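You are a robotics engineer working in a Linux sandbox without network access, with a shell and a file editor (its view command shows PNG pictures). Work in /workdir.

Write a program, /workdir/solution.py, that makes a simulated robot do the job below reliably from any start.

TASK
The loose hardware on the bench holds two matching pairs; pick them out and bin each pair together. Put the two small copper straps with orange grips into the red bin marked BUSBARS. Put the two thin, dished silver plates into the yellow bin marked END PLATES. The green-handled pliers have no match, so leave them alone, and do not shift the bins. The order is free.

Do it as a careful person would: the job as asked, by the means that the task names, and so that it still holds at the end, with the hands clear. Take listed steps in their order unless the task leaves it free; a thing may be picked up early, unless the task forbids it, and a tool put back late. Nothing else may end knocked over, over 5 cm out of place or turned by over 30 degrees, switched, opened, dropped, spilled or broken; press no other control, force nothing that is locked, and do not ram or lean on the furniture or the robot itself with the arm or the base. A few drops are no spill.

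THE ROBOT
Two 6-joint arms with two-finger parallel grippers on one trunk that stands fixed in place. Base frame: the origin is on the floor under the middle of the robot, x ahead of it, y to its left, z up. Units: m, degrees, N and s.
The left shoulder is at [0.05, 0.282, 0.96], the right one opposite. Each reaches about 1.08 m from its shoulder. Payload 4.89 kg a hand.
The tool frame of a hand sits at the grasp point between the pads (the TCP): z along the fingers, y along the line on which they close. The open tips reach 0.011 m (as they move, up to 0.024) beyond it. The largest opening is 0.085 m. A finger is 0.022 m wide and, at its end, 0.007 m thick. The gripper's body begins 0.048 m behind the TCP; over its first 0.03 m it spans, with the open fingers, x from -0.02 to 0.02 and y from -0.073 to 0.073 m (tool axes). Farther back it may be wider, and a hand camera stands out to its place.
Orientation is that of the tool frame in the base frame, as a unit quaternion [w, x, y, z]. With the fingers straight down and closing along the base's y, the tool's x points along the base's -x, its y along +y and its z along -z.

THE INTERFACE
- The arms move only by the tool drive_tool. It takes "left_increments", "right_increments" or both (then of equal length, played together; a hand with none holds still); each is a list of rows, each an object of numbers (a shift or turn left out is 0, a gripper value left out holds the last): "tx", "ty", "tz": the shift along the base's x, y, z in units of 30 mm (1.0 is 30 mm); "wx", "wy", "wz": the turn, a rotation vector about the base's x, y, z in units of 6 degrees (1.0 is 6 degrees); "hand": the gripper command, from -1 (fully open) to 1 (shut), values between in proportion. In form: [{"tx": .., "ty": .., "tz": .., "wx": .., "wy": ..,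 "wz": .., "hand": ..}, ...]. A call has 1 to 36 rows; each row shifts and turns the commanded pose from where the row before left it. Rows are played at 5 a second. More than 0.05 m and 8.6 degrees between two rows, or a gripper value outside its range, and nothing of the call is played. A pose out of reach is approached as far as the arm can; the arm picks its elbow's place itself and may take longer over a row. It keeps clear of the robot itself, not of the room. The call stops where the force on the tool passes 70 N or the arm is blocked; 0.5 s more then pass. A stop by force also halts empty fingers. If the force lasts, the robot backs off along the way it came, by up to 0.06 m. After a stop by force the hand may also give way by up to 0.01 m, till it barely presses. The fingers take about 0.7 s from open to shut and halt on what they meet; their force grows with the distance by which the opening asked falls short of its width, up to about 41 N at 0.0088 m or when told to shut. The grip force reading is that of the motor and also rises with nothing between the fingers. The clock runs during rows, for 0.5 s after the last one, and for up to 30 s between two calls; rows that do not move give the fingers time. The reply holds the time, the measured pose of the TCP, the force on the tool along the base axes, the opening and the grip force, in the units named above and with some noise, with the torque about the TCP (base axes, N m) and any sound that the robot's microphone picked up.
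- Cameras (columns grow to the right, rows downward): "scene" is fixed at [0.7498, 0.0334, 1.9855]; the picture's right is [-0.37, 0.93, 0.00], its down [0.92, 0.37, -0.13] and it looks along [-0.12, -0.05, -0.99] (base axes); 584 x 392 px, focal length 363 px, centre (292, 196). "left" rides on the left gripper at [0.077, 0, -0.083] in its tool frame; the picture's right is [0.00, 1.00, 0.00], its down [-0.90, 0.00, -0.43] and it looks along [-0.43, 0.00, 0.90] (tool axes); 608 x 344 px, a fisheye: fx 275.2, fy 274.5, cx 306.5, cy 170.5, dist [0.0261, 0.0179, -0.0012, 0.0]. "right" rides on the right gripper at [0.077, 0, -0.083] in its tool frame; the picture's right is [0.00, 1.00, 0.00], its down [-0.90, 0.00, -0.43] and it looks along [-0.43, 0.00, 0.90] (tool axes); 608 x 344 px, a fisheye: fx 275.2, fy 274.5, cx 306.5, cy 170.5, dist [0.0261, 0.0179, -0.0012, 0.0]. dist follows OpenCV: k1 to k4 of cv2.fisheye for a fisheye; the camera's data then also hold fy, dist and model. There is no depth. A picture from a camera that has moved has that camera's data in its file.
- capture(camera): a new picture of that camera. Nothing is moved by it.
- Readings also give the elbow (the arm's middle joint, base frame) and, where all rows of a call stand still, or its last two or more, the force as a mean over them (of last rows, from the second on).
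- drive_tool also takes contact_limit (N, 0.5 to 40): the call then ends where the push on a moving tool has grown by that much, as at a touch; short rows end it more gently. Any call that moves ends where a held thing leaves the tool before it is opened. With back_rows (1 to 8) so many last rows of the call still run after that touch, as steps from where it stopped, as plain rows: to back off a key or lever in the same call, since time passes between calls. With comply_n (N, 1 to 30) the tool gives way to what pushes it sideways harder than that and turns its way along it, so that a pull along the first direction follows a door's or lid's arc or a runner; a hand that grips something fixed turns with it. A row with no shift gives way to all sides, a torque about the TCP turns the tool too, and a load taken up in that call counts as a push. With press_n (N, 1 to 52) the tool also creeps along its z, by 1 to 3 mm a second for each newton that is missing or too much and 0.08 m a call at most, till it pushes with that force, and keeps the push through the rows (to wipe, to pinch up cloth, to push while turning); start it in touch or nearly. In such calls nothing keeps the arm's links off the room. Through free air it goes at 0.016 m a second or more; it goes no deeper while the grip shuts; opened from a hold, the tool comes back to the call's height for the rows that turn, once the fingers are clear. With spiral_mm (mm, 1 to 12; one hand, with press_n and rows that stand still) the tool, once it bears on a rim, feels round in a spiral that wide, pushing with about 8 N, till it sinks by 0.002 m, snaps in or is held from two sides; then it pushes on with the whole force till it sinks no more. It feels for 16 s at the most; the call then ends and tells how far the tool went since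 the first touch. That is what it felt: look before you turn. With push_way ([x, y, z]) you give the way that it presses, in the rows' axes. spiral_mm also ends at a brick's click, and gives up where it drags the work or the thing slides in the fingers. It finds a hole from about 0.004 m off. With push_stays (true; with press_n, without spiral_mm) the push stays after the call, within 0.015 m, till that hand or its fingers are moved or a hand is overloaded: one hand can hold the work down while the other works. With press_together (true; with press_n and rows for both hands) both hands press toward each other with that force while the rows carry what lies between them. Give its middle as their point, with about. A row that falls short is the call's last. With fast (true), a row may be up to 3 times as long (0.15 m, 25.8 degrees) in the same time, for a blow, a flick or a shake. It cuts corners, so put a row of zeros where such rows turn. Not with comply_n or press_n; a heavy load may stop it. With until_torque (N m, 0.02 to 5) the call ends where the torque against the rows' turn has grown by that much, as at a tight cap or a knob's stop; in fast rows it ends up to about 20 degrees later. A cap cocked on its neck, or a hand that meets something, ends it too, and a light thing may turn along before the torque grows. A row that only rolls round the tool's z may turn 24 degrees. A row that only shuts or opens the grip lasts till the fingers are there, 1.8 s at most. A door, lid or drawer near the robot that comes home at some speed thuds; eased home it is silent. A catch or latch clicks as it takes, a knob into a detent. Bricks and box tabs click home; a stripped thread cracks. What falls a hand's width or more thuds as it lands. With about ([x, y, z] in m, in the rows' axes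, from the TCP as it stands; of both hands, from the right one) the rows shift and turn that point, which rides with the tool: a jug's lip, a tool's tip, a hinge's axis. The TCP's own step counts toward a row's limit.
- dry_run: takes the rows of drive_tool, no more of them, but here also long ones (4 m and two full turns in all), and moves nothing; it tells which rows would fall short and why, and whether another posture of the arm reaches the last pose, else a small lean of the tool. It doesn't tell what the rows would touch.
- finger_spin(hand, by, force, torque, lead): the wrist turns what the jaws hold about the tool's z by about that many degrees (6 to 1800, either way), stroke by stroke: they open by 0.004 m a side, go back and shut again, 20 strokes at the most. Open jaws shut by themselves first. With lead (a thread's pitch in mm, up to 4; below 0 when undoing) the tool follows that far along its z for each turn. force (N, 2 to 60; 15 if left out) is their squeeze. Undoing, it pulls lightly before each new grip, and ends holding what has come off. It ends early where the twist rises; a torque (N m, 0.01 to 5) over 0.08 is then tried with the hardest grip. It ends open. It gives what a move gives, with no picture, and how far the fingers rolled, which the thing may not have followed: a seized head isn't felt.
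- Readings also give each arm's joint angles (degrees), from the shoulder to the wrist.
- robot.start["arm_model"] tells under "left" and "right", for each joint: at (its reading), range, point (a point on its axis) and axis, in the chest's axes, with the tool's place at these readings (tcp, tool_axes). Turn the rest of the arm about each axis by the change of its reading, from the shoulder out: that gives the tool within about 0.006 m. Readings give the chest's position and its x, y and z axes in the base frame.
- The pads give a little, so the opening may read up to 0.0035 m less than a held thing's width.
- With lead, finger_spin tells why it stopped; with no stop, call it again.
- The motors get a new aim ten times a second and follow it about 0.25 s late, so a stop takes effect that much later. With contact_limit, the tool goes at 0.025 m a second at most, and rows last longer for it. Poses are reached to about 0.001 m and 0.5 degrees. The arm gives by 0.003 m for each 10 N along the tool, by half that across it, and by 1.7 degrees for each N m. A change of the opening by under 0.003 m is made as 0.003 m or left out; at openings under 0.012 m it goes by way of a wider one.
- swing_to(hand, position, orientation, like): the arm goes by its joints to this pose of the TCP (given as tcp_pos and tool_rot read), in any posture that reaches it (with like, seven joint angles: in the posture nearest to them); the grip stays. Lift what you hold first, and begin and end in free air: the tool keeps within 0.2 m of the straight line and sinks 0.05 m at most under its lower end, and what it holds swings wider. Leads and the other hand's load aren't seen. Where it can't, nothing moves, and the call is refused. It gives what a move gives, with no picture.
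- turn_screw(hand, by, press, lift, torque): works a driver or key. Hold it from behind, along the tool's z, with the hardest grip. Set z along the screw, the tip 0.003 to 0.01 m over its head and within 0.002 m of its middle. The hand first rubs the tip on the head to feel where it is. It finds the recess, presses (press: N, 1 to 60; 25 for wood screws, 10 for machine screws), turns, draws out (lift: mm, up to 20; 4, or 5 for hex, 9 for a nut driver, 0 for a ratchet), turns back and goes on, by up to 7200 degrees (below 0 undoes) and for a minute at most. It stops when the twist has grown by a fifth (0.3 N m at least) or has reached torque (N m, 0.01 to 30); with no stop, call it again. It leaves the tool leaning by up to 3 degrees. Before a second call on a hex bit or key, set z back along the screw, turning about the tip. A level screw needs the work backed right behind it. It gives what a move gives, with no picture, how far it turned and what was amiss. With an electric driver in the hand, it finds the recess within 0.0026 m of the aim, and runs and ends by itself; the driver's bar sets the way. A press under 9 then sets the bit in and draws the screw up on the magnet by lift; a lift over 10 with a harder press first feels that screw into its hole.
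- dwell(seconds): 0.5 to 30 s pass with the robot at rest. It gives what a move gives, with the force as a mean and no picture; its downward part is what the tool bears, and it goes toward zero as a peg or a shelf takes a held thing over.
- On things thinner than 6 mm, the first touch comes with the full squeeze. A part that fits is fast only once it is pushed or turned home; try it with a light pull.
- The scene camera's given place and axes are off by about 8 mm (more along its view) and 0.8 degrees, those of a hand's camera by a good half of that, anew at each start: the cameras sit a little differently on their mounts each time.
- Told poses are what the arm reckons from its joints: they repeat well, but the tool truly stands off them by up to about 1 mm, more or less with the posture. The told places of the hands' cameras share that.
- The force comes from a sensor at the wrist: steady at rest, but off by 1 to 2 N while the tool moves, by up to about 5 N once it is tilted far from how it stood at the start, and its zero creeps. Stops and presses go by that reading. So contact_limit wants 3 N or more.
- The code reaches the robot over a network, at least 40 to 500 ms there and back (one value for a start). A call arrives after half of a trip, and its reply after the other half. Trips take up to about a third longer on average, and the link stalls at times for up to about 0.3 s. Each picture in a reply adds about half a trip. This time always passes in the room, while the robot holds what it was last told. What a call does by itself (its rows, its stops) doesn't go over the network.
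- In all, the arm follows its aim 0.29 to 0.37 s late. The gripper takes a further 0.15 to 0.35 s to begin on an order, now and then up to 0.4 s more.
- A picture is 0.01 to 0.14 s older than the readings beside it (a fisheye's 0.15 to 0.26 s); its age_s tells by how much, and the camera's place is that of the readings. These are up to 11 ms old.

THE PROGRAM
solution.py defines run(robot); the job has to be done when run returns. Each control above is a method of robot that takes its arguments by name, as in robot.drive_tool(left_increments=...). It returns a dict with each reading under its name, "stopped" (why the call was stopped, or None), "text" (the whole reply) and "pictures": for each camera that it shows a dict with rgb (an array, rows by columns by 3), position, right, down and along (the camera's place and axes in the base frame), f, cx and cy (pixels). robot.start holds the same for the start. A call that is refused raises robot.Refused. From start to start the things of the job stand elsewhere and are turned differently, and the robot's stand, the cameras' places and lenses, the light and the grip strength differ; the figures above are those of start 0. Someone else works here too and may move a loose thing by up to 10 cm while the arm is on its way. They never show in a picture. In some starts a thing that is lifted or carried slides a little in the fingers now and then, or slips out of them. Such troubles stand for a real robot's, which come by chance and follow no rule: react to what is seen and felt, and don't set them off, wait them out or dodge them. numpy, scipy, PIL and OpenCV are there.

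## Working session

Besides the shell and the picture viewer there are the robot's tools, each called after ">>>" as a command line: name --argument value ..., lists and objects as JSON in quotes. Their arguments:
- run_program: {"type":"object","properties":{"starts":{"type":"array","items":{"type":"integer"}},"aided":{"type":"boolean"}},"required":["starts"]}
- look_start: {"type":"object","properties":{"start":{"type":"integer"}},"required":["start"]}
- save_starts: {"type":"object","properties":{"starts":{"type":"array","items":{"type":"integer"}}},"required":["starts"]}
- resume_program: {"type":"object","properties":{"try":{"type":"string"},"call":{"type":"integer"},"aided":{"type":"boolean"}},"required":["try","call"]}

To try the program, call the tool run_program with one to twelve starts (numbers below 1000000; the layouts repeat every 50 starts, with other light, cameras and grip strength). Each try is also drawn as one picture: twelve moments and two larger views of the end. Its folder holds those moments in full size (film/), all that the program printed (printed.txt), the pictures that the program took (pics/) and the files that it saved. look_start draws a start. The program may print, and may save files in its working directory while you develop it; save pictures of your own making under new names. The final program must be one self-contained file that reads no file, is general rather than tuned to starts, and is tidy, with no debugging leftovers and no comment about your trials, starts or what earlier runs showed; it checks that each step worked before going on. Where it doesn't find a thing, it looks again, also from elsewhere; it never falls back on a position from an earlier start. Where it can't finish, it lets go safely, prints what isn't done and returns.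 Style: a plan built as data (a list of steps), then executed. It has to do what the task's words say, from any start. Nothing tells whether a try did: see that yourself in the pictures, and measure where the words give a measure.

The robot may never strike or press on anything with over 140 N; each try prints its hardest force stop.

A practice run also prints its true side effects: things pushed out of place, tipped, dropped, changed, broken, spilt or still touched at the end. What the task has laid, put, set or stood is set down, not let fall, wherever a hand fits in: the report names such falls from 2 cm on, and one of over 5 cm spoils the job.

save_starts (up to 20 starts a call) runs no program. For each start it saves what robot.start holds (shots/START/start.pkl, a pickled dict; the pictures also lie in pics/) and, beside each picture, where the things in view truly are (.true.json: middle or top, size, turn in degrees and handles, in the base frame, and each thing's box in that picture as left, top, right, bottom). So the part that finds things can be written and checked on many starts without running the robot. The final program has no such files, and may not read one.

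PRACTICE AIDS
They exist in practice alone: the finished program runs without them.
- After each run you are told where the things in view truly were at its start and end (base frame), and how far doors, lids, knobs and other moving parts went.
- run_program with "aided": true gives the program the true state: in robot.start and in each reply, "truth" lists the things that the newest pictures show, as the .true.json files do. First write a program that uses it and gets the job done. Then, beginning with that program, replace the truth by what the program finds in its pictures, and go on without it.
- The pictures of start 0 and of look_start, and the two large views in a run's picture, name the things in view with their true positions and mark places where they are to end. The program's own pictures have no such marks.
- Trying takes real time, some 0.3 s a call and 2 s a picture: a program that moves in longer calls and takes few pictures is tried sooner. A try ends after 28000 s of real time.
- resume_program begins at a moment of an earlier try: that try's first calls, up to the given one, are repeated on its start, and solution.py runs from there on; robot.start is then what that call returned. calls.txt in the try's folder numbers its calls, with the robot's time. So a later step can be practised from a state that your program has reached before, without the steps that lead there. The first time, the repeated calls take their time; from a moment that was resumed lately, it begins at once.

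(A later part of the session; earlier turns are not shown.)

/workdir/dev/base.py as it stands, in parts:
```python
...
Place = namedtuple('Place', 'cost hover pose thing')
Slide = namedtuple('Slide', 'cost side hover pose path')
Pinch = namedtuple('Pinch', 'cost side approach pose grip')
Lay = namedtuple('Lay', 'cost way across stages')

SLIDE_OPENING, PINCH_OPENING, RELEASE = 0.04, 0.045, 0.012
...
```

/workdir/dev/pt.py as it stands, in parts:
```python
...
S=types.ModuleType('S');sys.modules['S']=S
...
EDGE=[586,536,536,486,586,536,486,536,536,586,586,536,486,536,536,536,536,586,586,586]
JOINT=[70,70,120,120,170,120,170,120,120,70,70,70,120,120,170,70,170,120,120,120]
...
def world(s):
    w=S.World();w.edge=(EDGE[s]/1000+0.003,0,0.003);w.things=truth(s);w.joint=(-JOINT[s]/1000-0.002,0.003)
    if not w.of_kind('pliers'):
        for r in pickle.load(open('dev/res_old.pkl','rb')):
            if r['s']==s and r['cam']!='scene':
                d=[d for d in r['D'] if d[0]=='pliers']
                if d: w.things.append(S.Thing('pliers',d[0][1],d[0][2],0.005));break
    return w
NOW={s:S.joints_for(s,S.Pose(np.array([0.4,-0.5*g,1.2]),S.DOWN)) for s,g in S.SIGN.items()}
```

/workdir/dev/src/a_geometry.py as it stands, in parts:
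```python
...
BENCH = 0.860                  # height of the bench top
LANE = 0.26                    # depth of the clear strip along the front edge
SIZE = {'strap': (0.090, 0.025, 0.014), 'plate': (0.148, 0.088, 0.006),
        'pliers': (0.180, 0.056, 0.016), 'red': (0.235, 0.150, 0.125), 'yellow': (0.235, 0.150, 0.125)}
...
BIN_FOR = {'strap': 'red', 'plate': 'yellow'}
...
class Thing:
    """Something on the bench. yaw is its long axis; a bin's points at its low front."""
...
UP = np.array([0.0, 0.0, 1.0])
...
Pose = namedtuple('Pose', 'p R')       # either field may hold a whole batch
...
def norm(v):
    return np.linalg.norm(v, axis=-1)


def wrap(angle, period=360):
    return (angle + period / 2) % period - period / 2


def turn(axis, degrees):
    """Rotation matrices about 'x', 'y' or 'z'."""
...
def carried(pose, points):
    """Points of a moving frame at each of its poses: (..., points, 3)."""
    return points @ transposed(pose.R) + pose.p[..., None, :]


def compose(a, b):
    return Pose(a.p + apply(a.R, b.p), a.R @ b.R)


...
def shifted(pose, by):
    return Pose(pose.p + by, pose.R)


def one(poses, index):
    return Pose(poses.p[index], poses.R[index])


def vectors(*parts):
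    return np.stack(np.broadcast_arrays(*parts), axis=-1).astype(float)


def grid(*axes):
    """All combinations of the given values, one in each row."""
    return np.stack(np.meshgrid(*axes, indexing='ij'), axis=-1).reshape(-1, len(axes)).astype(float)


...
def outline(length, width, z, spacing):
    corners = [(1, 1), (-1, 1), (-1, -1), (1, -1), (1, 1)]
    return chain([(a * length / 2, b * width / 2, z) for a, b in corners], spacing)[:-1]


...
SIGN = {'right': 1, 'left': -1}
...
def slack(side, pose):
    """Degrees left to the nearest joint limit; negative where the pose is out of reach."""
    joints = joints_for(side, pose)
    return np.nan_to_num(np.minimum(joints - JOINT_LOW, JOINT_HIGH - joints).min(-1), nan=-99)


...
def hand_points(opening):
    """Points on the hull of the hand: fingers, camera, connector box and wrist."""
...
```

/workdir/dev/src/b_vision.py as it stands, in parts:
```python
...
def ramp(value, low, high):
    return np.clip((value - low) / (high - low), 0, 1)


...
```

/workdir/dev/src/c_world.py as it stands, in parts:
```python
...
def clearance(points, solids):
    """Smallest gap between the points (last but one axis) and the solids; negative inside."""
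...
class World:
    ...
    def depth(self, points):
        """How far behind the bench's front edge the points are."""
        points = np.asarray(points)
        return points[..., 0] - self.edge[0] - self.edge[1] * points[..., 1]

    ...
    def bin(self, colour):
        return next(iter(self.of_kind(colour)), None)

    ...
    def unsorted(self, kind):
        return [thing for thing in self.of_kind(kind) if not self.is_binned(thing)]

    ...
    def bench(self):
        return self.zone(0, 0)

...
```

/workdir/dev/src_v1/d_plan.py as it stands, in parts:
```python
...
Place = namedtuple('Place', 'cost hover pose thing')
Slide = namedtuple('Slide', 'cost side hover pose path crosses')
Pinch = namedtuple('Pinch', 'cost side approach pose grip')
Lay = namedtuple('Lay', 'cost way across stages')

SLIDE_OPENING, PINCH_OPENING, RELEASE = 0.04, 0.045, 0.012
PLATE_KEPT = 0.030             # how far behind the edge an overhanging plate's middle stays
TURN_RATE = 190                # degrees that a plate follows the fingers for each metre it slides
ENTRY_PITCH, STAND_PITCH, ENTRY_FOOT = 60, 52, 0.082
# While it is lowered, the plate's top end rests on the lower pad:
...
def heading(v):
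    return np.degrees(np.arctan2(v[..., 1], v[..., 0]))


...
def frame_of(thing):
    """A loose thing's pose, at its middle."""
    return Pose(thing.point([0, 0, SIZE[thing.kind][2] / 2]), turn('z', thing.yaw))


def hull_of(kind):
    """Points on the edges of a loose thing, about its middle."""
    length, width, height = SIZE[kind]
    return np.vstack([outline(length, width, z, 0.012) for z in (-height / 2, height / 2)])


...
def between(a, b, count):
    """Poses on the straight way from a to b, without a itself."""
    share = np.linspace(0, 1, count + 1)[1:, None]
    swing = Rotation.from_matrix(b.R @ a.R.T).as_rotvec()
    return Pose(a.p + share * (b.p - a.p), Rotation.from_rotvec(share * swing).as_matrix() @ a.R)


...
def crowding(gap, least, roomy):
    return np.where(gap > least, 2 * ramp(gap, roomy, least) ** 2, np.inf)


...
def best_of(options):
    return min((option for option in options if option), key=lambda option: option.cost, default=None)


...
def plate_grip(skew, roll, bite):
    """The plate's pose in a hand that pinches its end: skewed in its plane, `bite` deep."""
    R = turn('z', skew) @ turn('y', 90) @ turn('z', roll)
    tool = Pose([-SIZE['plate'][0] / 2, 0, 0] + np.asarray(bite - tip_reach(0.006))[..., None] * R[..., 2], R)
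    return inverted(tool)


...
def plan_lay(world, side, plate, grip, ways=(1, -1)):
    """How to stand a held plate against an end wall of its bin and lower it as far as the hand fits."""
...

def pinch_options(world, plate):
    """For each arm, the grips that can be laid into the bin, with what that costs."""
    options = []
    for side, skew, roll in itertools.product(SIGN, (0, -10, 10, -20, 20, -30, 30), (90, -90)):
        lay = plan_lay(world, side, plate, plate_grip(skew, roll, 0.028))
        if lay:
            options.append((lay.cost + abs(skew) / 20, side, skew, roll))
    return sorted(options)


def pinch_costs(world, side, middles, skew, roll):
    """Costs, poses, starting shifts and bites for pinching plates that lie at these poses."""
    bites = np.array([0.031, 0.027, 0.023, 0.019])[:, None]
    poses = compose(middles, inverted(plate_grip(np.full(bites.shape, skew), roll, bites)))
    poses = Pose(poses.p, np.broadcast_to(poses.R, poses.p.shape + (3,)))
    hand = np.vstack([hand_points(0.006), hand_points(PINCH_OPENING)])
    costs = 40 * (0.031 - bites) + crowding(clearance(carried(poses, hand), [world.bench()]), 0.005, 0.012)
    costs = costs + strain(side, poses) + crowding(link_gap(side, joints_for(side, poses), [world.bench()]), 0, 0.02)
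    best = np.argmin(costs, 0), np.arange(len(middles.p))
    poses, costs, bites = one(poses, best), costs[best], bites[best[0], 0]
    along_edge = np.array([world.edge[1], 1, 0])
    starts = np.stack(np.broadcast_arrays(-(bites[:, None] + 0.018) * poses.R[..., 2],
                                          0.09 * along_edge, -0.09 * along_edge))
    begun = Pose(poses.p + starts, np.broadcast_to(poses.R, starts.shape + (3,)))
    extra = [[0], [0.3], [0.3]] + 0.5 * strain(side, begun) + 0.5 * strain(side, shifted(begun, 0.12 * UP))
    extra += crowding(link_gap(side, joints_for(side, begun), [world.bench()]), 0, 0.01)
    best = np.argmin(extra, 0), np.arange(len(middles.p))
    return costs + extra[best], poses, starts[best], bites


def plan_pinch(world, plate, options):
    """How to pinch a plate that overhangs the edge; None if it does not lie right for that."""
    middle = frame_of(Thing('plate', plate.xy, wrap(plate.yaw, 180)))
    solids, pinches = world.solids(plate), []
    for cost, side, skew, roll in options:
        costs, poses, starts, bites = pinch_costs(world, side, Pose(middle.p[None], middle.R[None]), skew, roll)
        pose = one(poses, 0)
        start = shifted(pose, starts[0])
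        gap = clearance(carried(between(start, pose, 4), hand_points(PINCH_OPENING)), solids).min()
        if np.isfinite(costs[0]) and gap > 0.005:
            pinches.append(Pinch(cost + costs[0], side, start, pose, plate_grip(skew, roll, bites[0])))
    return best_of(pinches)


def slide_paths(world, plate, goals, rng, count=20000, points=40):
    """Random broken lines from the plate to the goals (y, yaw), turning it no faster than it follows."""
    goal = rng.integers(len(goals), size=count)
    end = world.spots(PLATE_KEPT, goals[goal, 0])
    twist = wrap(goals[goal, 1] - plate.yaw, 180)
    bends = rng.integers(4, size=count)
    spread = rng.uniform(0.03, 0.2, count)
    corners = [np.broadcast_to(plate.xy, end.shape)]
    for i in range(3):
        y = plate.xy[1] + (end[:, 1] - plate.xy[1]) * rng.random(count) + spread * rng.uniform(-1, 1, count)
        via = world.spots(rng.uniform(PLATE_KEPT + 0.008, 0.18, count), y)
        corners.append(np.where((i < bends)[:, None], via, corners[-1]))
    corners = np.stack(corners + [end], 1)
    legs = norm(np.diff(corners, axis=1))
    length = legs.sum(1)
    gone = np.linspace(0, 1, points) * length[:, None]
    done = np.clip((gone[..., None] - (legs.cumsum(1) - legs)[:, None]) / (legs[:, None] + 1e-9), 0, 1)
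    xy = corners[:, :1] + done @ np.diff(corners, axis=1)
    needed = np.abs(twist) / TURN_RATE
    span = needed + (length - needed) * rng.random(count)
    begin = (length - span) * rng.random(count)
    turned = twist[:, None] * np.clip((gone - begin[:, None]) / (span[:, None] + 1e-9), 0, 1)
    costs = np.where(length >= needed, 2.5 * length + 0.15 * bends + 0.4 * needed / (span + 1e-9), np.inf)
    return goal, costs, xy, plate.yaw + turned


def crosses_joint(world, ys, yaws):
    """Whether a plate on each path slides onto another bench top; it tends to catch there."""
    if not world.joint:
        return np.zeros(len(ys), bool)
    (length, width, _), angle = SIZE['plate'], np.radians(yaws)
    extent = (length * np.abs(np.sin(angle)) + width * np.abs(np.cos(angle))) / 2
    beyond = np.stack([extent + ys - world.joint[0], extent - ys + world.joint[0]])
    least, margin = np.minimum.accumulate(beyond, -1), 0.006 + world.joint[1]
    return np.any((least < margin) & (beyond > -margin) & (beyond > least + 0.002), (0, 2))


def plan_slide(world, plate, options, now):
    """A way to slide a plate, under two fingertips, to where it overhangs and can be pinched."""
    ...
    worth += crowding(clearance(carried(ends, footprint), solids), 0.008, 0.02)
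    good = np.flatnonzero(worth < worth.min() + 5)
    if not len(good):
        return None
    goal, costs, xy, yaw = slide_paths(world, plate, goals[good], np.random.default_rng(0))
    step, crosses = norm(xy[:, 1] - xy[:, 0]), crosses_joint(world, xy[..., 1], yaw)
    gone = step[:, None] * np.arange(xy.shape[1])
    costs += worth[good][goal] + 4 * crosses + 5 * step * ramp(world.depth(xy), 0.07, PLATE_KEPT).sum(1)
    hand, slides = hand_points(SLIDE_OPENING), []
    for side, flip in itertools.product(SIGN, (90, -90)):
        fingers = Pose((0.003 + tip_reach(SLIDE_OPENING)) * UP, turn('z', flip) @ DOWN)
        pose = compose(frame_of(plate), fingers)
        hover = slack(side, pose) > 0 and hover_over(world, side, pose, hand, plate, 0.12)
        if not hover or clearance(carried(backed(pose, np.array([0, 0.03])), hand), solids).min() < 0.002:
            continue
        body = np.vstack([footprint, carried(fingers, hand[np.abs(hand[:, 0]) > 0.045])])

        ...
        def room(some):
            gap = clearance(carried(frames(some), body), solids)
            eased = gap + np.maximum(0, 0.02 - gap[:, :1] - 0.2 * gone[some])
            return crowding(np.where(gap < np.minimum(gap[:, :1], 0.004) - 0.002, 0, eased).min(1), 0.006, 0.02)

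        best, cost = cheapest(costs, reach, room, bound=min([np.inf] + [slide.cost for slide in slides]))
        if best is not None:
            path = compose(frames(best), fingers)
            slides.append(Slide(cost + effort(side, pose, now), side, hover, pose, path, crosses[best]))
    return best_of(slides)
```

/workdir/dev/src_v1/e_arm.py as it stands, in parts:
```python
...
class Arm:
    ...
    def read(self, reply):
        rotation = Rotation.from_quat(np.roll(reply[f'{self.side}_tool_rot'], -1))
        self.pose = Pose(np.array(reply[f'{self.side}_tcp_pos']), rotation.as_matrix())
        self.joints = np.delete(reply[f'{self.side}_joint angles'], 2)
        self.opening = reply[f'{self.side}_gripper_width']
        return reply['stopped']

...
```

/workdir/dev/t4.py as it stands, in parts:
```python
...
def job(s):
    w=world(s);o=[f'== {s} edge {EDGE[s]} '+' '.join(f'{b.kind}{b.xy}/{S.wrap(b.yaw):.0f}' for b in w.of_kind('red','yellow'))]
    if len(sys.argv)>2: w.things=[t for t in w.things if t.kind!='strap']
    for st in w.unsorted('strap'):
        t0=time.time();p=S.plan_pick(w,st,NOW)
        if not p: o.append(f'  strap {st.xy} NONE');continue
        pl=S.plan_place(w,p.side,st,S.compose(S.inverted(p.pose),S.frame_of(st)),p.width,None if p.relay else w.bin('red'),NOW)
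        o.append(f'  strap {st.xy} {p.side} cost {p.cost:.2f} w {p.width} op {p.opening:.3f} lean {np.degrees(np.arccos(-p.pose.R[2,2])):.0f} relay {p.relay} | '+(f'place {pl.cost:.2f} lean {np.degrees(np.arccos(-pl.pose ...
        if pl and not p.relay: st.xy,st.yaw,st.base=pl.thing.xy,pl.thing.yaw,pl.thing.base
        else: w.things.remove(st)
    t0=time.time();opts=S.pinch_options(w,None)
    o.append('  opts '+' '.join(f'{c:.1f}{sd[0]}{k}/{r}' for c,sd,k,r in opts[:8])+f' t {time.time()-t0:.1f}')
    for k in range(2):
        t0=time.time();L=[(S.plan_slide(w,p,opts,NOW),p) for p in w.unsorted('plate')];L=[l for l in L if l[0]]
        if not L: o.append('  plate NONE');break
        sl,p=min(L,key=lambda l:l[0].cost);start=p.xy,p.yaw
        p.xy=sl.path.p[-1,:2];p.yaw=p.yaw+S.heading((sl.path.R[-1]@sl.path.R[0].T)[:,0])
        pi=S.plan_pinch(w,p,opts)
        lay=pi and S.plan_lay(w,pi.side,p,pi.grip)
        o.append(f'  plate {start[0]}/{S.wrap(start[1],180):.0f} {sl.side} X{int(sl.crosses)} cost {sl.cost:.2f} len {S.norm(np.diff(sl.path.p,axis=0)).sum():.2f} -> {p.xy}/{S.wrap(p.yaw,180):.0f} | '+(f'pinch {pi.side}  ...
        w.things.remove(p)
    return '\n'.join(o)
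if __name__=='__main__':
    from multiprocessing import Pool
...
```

View /workdir/dev/z.png

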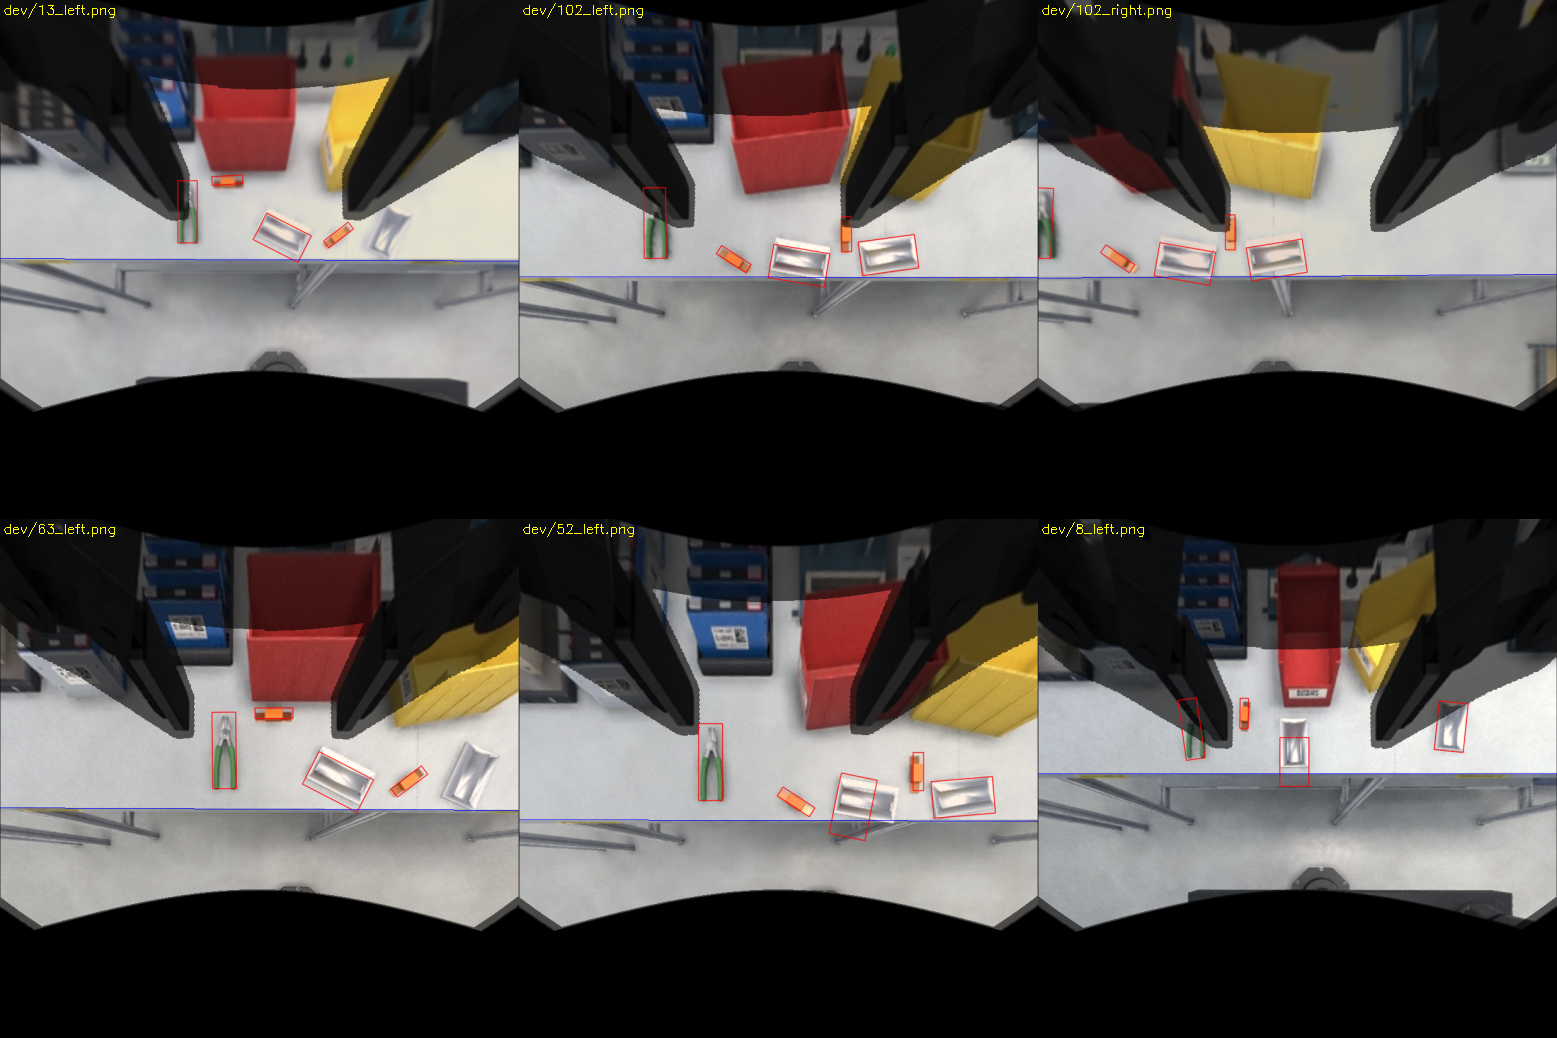

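```bash
cd /workdir && export OMP_NUM_THREADS=1 && python - <<'EOF'
p='dev/src/d_plan.py';s=open(p).read()
s=s.replace("""Slide = namedtuple('Slide', 'cost side hover pose path crosses')
Pinch = namedtuple('Pinch', 'cost side approach pose grip')
""","""Slide = namedtuple('Slide', 'cost side hover pose path')
Hold = namedtuple('Hold', 'cost side skew roll perch')     # perch: where the plate goes, if not into the bin
Pinch = namedtuple('Pinch', 'cost side way_in pose way_up grip perch')
""")
a=s.index('def pinch_options');b=s.index('def pinch_costs')
s=s[:a]+s[b:]
a=s.index('def plan_pinch');b=s.index('def slide_paths')
s=s[:a]+'''def pinch_at(world, plate, middle, hold):
    """How to pinch the plate, or let go of it, where it overhangs at this pose; None if that cannot be."""
    costs, poses, starts, bites = pinch_costs(world, hold.side, Pose(middle.p[None], middle.R[None]), hold.skew, hold.roll)
    pose, grip, solids = one(poses, 0), plate_grip(hold.skew, hold.roll, bites[0]), world.solids(plate)
    start = shifted(pose, starts[0])
    if np.isinf(costs[0]) or clearance(carried(between(start, pose, 4), hand_points(PINCH_OPENING)), solids).min() < 0.005:
        return None
    loose = shifted(pose, 0.012 * UP)
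    for inward in (0.08, 0.04, 0):
        lifted = shifted(pose, [inward, 0, 0.12])
        way = between(loose, lifted, 8)
        if (slack(hold.side, way).min() > 0 and clearance(carried(way, hand_points(0.006)), [world.bench()]).min() > 0.006
                and clearance(carried(one(way, np.s_[1:]), carried(grip, hull_of('plate'))), solids).min() > 0.008 + inward / 4):
            return Pinch(hold.cost + costs[0], hold.side, [shifted(start, 0.12 * UP), start], pose, [loose, lifted], grip, hold.perch)
    return None


def plan_pinch(world, plate, holds):
    middle = frame_of(Thing('plate', plate.xy, wrap(plate.yaw, 180)))
    return best_of(pinch_at(world, plate, middle, hold) for hold in holds)


def edge_spots(world):
    """Poses of a plate that overhangs, all along the edge."""
    ys, yaws = grid(np.arange(-0.54, 0.481, 0.03), np.arange(-30, 31, 5)).T
    return Pose(np.column_stack([world.spots(PLATE_KEPT, ys), np.full(len(ys), BENCH + 0.003)]), turn('z', yaws))


def spot_costs(world, plate, spots, holds):
    """For each spot, the cost of taking the plate from there by the best of these holds."""
    costs = np.min([hold.cost + pinch_costs(world, hold.side, spots, hold.skew, hold.roll)[0] for hold in holds], 0)
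    gap = clearance(carried(spots, outline(*SIZE['plate'][:2], 0, 0.012)), world.solids(plate))
    return costs + crowding(gap, 0.008, 0.02) + 1.5 * np.abs(spots.p[:, 1] - world.bin(BIN_FOR['plate']).xy[1])


def crosses_joint(world, ys, yaws):
    """Whether a plate on each path slides onto another bench top, on whose rim it would catch."""
    if not world.joint:
        return np.zeros(ys.shape[:-1], bool)
    (length, width, _), angle = SIZE['plate'], np.radians(yaws)
    extent = (length * np.abs(np.sin(angle)) + width * np.abs(np.cos(angle))) / 2
    beyond = np.stack([extent + ys - world.joint[0], extent - ys + world.joint[0]])
    least, margin = np.minimum.accumulate(beyond, -1), 0.006 + world.joint[1]
    return np.any((least < margin) & (beyond > -margin) & (beyond > least + 0.002), (0, -1))


def plan_holds(world, plate):
    """Ways to hold the plate: those that get it into its bin, and those that carry it along the edge for them."""
    holds, spots = [], edge_spots(world)
    for side, skew, roll in itertools.product(SIGN, (0, -10, 10, -20, 20, -30, 30), (90, -90)):
        lay = plan_lay(world, side, plate, plate_grip(skew, roll, 0.028))
        if lay:
            holds.append(Hold(lay.cost + abs(skew) / 20, side, skew, roll, None))
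    holds = sorted(holds, key=lambda hold: hold.cost)[:10]
    if not holds:
        return []
    direct, ys, yaws = spot_costs(world, plate, spots, holds), spots.p[:, 1], heading(spots.R[..., 0])
    good = np.argsort(direct)[:80]
    shift, twist = ys[good] - ys[:, None], yaws[good] - yaws[:, None]
    onward = direct[good] + 0.5 * (np.abs(shift) + np.abs(twist) > 0) + 3 * np.abs(shift) + np.abs(twist) / 50
    onward[crosses_joint(world, vectors(ys[:, None] - 0.012 * np.sign(shift), ys[good]), vectors(yaws[:, None], yaws[good]))] = np.inf
    for side, skew, roll in itertools.product(SIGN, (0, -15, 15, -30, 30), (90, -90)):
        hold = Hold(abs(skew) / 20, side, skew, roll, None)
        costs = spot_costs(world, plate, spots, [hold]) + onward.min(1)
        best = np.argmin(costs)
        perch = np.isfinite(costs[best]) and pinch_at(world, plate, one(spots, best), hold)
        if perch:
            holds.append(hold._replace(cost=costs[best] + RELAY_COST, perch=perch))
    return holds


'''+s[b:]
a=s.index('def crosses_joint',s.index('def slide_paths'));b=s.index("    hand, slides = hand_points(SLIDE_OPENING), []")
s=s[:a]+'''def plan_slide(world, plate, holds, now):
    """A way to slide a plate, under two fingertips, to where it overhangs and can be pinched."""
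    spots = edge_spots(world)
    goals = vectors(spots.p[:, 1], heading(spots.R[..., 0]))
    worth = spot_costs(world, plate, spots, holds)
    worth[crosses_joint(world, vectors(plate.xy[1], goals[:, 0] + 0.03 * np.sign(plate.xy[1] - goals[:, 0])),
                        np.full((len(goals), 2), plate.yaw)) & (np.abs(goals[:, 0] - plate.xy[1]) > 0.12)] = np.inf
    good = np.flatnonzero(worth < worth.min() + 8)
    if not len(good):
        return None
    goal, costs, xy, yaw = slide_paths(world, plate, goals[good], np.random.default_rng(0))
    step = norm(xy[:, 1] - xy[:, 0])
    gone = step[:, None] * np.arange(xy.shape[1])
    costs += worth[good][goal] + 5 * step * ramp(world.depth(xy), 0.07, PLATE_KEPT).sum(1)
    costs[crosses_joint(world, xy[..., 1], yaw)] = np.inf
    solids = world.solids(plate, room=max(LANE, world.depth(plate.xy) + 0.095))
    footprint = outline(*SIZE['plate'][:2], 0, 0.012)
'''+s[b:]
s=s.replace("hover, pose, path, crosses[best]))","hover, pose, path))")
s=s.replace("ENTRY_PITCH, STAND_PITCH","RELAY_COST = 2.5               # of setting a plate down on the way to its bin\nENTRY_PITCH, STAND_PITCH",1)
open(p,'w').write(s)

p='dev/t4.py';s=open(p).read()
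a=s.index("    t0=time.time();opts=");b=s.index("    return '\\n'.join(o)")
s=s[:a]+'''    for k in range(5):
        P=sorted(w.unsorted('plate'),key=lambda p:w.depth(p.xy))
        if not P: break
        t0=time.time()
        for p in P:
            H=S.plan_holds(w,p);sl=S.plan_slide(w,p,H,NOW);pi=S.plan_pinch(w,p,H)
            if pi and (not sl or sl.cost>pi.cost-1): sl=None;break
            if sl: break
            o.append(f'  plate {p.xy}/{S.wrap(p.yaw,180):.0f} NONE')
        else: break
        t=f'  plate {p.xy}/{S.wrap(p.yaw,180):.0f} '
        if sl:
            p.xy=sl.path.p[-1,:2];p.yaw=p.yaw+S.heading((sl.path.R[-1]@sl.path.R[0].T)[:,0])
            t+=f'{sl.side} cost {sl.cost:.2f} len {S.norm(np.diff(sl.path.p,axis=0)).sum():.2f} -> {p.xy}/{S.wrap(p.yaw,180):.0f} | '
            pi=S.plan_pinch(w,p,H)
        if not pi: o.append(t+'NOPINCH');break
        t+=f'pinch {pi.side} {pi.cost:.2f} psi {S.heading(pi.pose.R[:,2]):.0f} from {pi.way_in[1].p-pi.pose.p} in {(pi.way_up[1].p-pi.pose.p)[0]:.2f} | '
        if pi.perch:
            m=S.compose(pi.perch.pose,pi.grip);p.xy=m.p[:2];p.yaw=S.heading(m.R[:,0]);t+=f'RELAY {p.xy}/{p.yaw:.0f}'
        else:
            lay=S.plan_lay(w,pi.side,p,pi.grip);t+=f'way {lay.way} last {lay.stages[-1]}' if lay else 'NOLAY';w.things.remove(p)
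        o.append(t+f' t {time.time()-t0:.1f}')
'''+s[b:]
s=s.replace("edge {EDGE[s]} '","edge {EDGE[s]} joint {JOINT[s]} '")
open(p,'w').write(s)
EOF
python dev/t4.py 'range(20)' p
```

```text
== 0 edge 586 joint 70 red[0.93 0.1 ]/-86 yellow[ 0.92 -0.13]/-180
  plate [0.69 0.09]/11 left cost 1.31 len 0.08 -> [0.62 0.06]/10 | pinch right 0.54 psi 10 from [-0.05 -0.01  0.  ] in 0.08 | way -1 last [12.   76.    0.06  0.01  0.  ] t 3.4
  plate [ 0.75 -0.32]/77 right cost 3.84 len 0.47 -> [ 0.62 -0.15]/-15 | pinch right 1.41 psi -15 from [-0.04  0.01  0.  ] in 0.04 | way -1 last [12.   76.    0.06  0.01  0.  ] t 2.9
== 1 edge 536 joint 70 red[0.84 0.04]/-80 yellow[ 0.87 -0.22]/-180
  plate [0.64 0.03]/0 left cost 1.67 len 0.07 -> [0.57 0.03]/5 | pinch right 0.70 psi 5 from [0.   0.09 0.  ] in 0.08 | way -1 last [12.   76.    0.06  0.01  0.  ] t 5.6
  plate [ 0.75 -0.49]/65 right cost 7.14 len 0.44 -> [ 0.57 -0.24]/-15 | pinch left 5.01 psi -15 from [-0.04  0.01  0.  ] in 0.04 | RELAY [0.57 0.  ]/-0 t 3.8
  plate [0.57 0.  ]/0 pinch right 1.15 psi 0 from [0.   0.09 0.  ] in 0.08 | way -1 last [12.   76.    0.06  0.01  0.  ] t 4.9
== 2 edge 536 joint 120 red[0.84 0.15]/98 yellow[ 0.83 -0.12]/78
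  plate [0.59 0.11]/80 left cost 3.63 len 0.27 -> [0.57 0.21]/30 | pinch right 1.54 psi 30 from [-0.03 -0.02  0.  ] in 0.04 | way 1 last [12.   82.    0.08  0.01  0.  ] t 4.5
  plate [ 0.6  -0.13]/-80 right cost 3.75 len 0.40 -> [0.57 0.21]/25 | pinch right 1.39 psi 25 from [-0.04 -0.02  0.  ] in 0.04 | way 1 last [12.   82.    0.08  0.01  0.  ] t 4.2
== 3 edge 486 joint 120 red[ 0.82 -0.07]/-101 yellow[ 0.82 -0.3 ]/-180
  plate [ 0.58 -0.1 ]/36 left cost 3.14 len 0.24 -> [0.52 0.12]/25 | pinch right 1.29 psi 25 from [0.   0.09 0.  ] in 0.08 | way -1 last [12.   76.    0.06  0.01  0.  ] t 5.3
  plate [ 0.64 -0.53]/-70 right cost 9.58 len 0.26 -> [ 0.52 -0.3 ]/-25 | pinch left 8.20 psi -40 from [-0.03  0.03  0.  ] in 0.04 | RELAY [ 0.53 -0.15]/-10 t 4.2
  plate [ 0.53 -0.15]/-10 right cost 3.61 len 0.32 -> [0.52 0.12]/25 | pinch right 1.29 psi 25 from [0.   0.09 0.  ] in 0.08 | way -1 last [12.   76.    0.06  0.01  0.  ] t 4.3
== 4 edge 586 joint 170 red[0.94 0.07]/-85 yellow[ 0.9  -0.25]/171
  plate [ 0.67 -0.3 ]/-43 right cost 5.07 len 0.11 -> [ 0.62 -0.3 ]/-25 | pinch left 3.95 psi -25 from [-0.04  0.02  0.  ] in 0.04 | RELAY [ 0.63 -0.06]/-5 t 3.4
  plate [ 0.63 -0.06]/-5 pinch right 0.85 psi -5 from [-0.04  0.    0.  ] in 0.08 | way -1 last [12.   76.    0.06  0.01  0.  ] t 3.6
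  plate [0.68 0.15]/-15 left cost 1.76 len 0.13 -> [0.62 0.03]/0 | pinch right 0.39 psi 0 from [-0.05  0.    0.  ] in 0.08 | way -1 last [12.   76.    0.06  0.01  0.  ] t 4.6
== 5 edge 536 joint 120 red[0.82 0.11]/-84 yellow[ 0.89 -0.22]/-61
  plate [0.61 0.13]/-4 left cost 3.17 len 0.04 -> [0.57 0.12]/-5 | pinch right 2.27 psi 5 from [ 0.   -0.09  0.  ] in 0.04 | way 1 last [12.   82.    0.08  0.01  0.  ] t 3.1
  plate [ 0.61 -0.32]/-78 right cost 7.95 len 0.28 -> [ 0.57 -0.21]/-25 | pinch left 6.37 psi -25 from [-0.04  0.02  0.  ] in 0.08 | RELAY [ 0.58 -0.  ]/-5 t 3.8
  plate [ 0.58 -0.  ]/-5 pinch right 2.69 psi 5 from [0.   0.09 0.  ] in 0.04 | way 1 last [12.   82.    0.08  0.01  0.  ] t 3.6
== 6 edge 486 joint 170 red[0.83 0.11]/-64 yellow[ 0.84 -0.25]/-137
  plate [0.59 0.2 ]/55 left cost 2.91 len 0.18 -> [0.52 0.15]/25 | pinch right 1.07 psi 25 from [0.   0.09 0.  ] in 0.08 | way -1 last [12.   76.    0.06  0.01  0.  ] t 6.2
  plate [ 0.64 -0.13]/88 right cost 3.34 len 0.35 -> [0.52 0.15]/25 | pinch right 1.07 psi 25 from [0.   0.09 0.  ] in 0.08 | way -1 last [12.   76.    0.06  0.01  0.  ] t 6.5
== 7 edge 536 joint 120 red[ 0.84 -0.01]/-76 yellow[ 0.87 -0.28]/-180
  plate [ 0.6  -0.47]/-69 right cost 7.79 len 0.24 -> [ 0.57 -0.27]/-25 | pinch left 6.38 psi -25 from [-0.04  0.02  0.  ] in 0.04 | RELAY [ 0.58 -0.15]/-5 t 3.3
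  plate [ 0.58 -0.15]/-5 pinch left 6.74 psi -5 from [0.   0.09 0.  ] in 0.04 | RELAY [ 0.58 -0.15]/-5 t 4.8
  plate [ 0.58 -0.15]/-5 pinch left 6.74 psi -5 from [0.   0.09 0.  ] in 0.04 | RELAY [ 0.58 -0.15]/-5 t 4.8
  plate [ 0.58 -0.15]/-5 pinch left 6.74 psi -5 from [0.   0.09 0.  ] in 0.04 | RELAY [ 0.58 -0.15]/-5 t 4.9
  plate [ 0.58 -0.15]/-5 pinch left 6.74 psi -5 from [0.   0.09 0.  ] in 0.04 | RELAY [ 0.58 -0.15]/-5 t 5.3
== 8 edge 536 joint 120 red[0.86 0.15]/-179 yellow[ 0.9  -0.11]/118
  plate [0.63 0.19]/1 left cost 3.24 len 0.07 -> [0.57 0.15]/0 | pinch right 2.40 psi 20 from [-0.05 -0.02  0.  ] in 0.04 | way -1 last [ 17.    72.     0.06   0.02 -10.  ] t 3.0
  plate [ 0.68 -0.29]/-6 right cost 7.77 len 0.14 -> [ 0.57 -0.21]/-15 | pinch left 6.88 psi -15 from [-0.04  0.01  0.  ] in 0.08 | RELAY [ 0.57 -0.12]/-15 t 2.3
  plate [ 0.57 -0.12]/-15 right cost 4.06 len 0.16 -> [ 0.57 -0.  ]/-15 | pinch right 2.89 psi 5 from [0.   0.09 0.  ] in 0.08 | way -1 last [ 17.    72.     0.06   0.02 -10.  ] t 3.3
== 9 edge 586 joint 70 red[0.92 0.16]/-180 yellow[ 0.93 -0.11]/146
  plate [ 0.66 -0.25]/7 right cost 5.25 len 0.14 -> [ 0.62 -0.15]/-20 | pinch right 4.02 psi -10 from [-0.04  0.01  0.  ] in 0.04 | way -1 last [17.   72.    0.06  0.02  0.  ] t 3.1
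  plate [0.7  0.14]/-12 left cost 3.24 len 0.10 -> [0.62 0.09]/-10 | pinch right 2.39 psi 10 from [-0.05 -0.01  0.  ] in 0.04 | way -1 last [ 17.    72.     0.06   0.02 -10.  ] t 3.0
== 10 edge 586 joint 70 red[0.94 0.17]/-90 yellow[ 0.88 -0.15]/-74
  plate [0.64 0.28]/81 left cost 4.43 len 0.33 -> [0.62 0.03]/20 | pinch right 2.46 psi 0 from [-0.05 -0.    0.  ] in 0.08 | way -1 last [17.   72.    0.06  0.02 10.  ] t 3.0
  plate [ 0.69 -0.25]/87 right cost 6.72 len 0.37 -> [ 0.62 -0.18]/-30 | pinch right 4.89 psi -10 from [0.   0.09 0.  ] in 0.04 | way 1 last [ 23.    72.     0.07   0.03 -10.  ] t 3.2
== 11 edge 536 joint 70 red[0.87 0.25]/-180 yellow[0.88 0.02]/66
  plate [0.68 0.42]/2 left cost 4.91 len 0.22 -> [0.57 0.24]/25 | pinch right 3.34 psi 15 from [-0.04 -0.01  0.  ] in 0.04 | way 1 last [23.   72.    0.07  0.03  0.  ] t 3.0
  plate [ 0.75 -0.22]/12 right cost 6.49 len 0.19 -> [ 0.57 -0.15]/5 | pinch left 5.40 psi -25 from [-0.04  0.02  0.  ] in 0.08 | way 1 last [30.   66.    0.06  0.03  6.67] t 3.4
== 12 edge 486 joint 120 red[0.82 0.21]/-180 yellow[ 0.88 -0.16]/107
  plate [0.58 0.12]/80 left cost 4.77 len 0.33 -> [0.52 0.27]/20 | pinch right 2.45 psi 40 from [-0.03 -0.03  0.  ] in 0.04 | way -1 last [ 17.    72.     0.06   0.02 -10.  ] t 3.4
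  plate [ 0.71 -0.29]/-88 right cost 10.59 len 0.34 -> [ 0.52 -0.24]/-25 | pinch left 8.76 psi -40 from [-0.03  0.03  0.  ] in 0.08 | RELAY [ 0.53 -0.15]/-10 t 2.7
  plate [ 0.53 -0.15]/-10 right cost 4.71 len 0.37 -> [0.52 0.12]/5 | pinch right 2.70 psi 25 from [0.   0.09 0.  ] in 0.04 | way -1 last [ 17.    72.     0.06   0.02 -10.  ] t 2.6
== 13 edge 536 joint 120 red[0.87 0.17]/90 yellow[ 0.83 -0.16]/100
  plate [ 0.62 -0.24]/-24 right cost 6.58 len 0.06 -> [ 0.57 -0.21]/-25 | pinch left 6.08 psi -25 from [-0.04  0.02  0.  ] in 0.04 | RELAY [ 0.57 -0.09]/-15 t 3.0
  plate [ 0.57 -0.09]/-15 pinch right 2.89 psi -5 from [0.   0.09 0.  ] in 0.04 | way -1 last [ 12.    76.     0.06   0.01 -10.  ] t 2.9
  plate [0.62 0.07]/63 left cost 3.37 len 0.26 -> [0.57 0.18]/15 | pinch right 1.41 psi 25 from [-0.04 -0.02  0.  ] in 0.08 | way -1 last [ 12.    76.     0.06   0.01 -10.  ] t 2.8
== 14 edge 536 joint 170 red[0.91 0.14]/-90 yellow[ 0.85 -0.2 ]/103
  plate [ 0.64 -0.33]/-46 right cost 6.82 len 0.09 -> [ 0.57 -0.27]/-30 | pinch left 5.85 psi -30 from [-0.03  0.02  0.  ] in 0.08 | RELAY [ 0.58 -0.03]/-5 t 2.6
  plate [ 0.58 -0.03]/-5 pinch right 2.54 psi 5 from [0.   0.09 0.  ] in 0.04 | way -1 last [ 12.    76.     0.06   0.01 -10.  ] t 3.4
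  plate [0.66 0.14]/-75 left cost 3.95 len 0.37 -> [0.57 0.  ]/-5 | pinch right 1.69 psi 5 from [0.   0.09 0.  ] in 0.08 | way -1 last [ 12.    76.     0.06   0.01 -10.  ] t 3.2
== 15 edge 536 joint 70 red[0.83 0.21]/99 yellow[ 0.87 -0.04]/-180
  plate [0.66 0.17]/71 left cost 2.50 len 0.25 -> [0.57 0.15]/25 | pinch right 0.73 psi 25 from [-0.04 -0.02  0.  ] in 0.04 | way -1 last [12.   76.    0.06  0.01  0.  ] t 3.4
  plate [ 0.74 -0.22]/76 right cost 4.52 len 0.41 -> [ 0.57 -0.15]/0 | pinch left 2.32 psi -20 from [-0.05  0.02  0.  ] in 0.04 | way -1 last [17.   72.    0.06  0.02 10.  ] t 3.8
== 16 edge 536 joint 170 red[ 0.85 -0.2 ]/-172 yellow[ 0.87 -0.4 ]/-180
  plate [ 0.64 -0.62]/77 right cost 7.98 len 0.41 -> [ 0.57 -0.3 ]/-25 | pinch left 5.88 psi -25 from [-0.04  0.02  0.  ] in 0.04 | RELAY [0.58 0.03]/-0 t 3.4
  plate [0.58 0.03]/0 pinch right 1.38 psi 0 from [ 0.   -0.09  0.  ] in 0.08 | way -1 last [12.   76.    0.06  0.01  0.  ] t 3.2
  plate [ 0.65 -0.14]/-88 right cost 3.96 len 0.49 -> [0.57 0.06]/10 | pinch right 0.77 psi 10 from [0.   0.09 0.  ] in 0.04 | way -1 last [12.   76.    0.06  0.01  0.  ] t 3.8
== 17 edge 586 joint 120 red[0.92 0.19]/-83 yellow[ 0.9  -0.19]/-24
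  plate [ 0.65 -0.34]/-70 right cost 4.94 len 0.23 -> [ 0.62 -0.21]/-30 | pinch right 3.48 psi -20 from [-0.03  0.01  0.  ] in 0.00 | way 1 last [ 12.    82.     0.08   0.01 -10.  ] t 4.1
  plate [0.69 0.06]/17 left cost 2.23 len 0.08 -> [0.62 0.09]/15 | pinch right 1.29 psi 15 from [-0.04 -0.01  0.  ] in 0.08 | way 1 last [12.   82.    0.08  0.01  0.  ] t 4.0
== 18 edge 586 joint 120 red[0.97 0.12]/81 yellow[ 0.93 -0.2 ]/-96
  plate [0.71 0.19]/-66 left cost 4.95 len 0.44 -> [0.62 0.03]/20 | pinch right 2.46 psi 0 from [-0.05 -0.    0.  ] in 0.08 | way -1 last [17.   72.    0.06  0.02 10.  ] t 3.0
  plate [ 0.76 -0.4 ]/-7 right cost 4.88 len 0.26 -> [ 0.62 -0.18]/0 | pinch right 3.79 psi -20 from [-0.05  0.02  0.  ] in 0.08 | way -1 last [17.   72.    0.06  0.02 10.  ] t 2.9
== 19 edge 586 joint 120 red[0.92 0.05]/-179 yellow[ 0.9  -0.19]/-152
  plate [0.73 0.02]/-86 left cost 3.15 len 0.36 -> [0.62 0.18]/25 | pinch right 0.69 psi 25 from [-0.04 -0.02  0.  ] in 0.08 | way -1 last [12.   76.    0.06  0.01  0.  ] t 5.3
  plate [ 0.79 -0.4 ]/-2 right cost 4.21 len 0.27 -> [ 0.62 -0.21]/-30 | pinch right 2.73 psi -20 from [-0.03  0.01  0.  ] in 0.04 | way -1 last [ 12.    76.     0.06   0.01 -10.  ] t 5.0
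```

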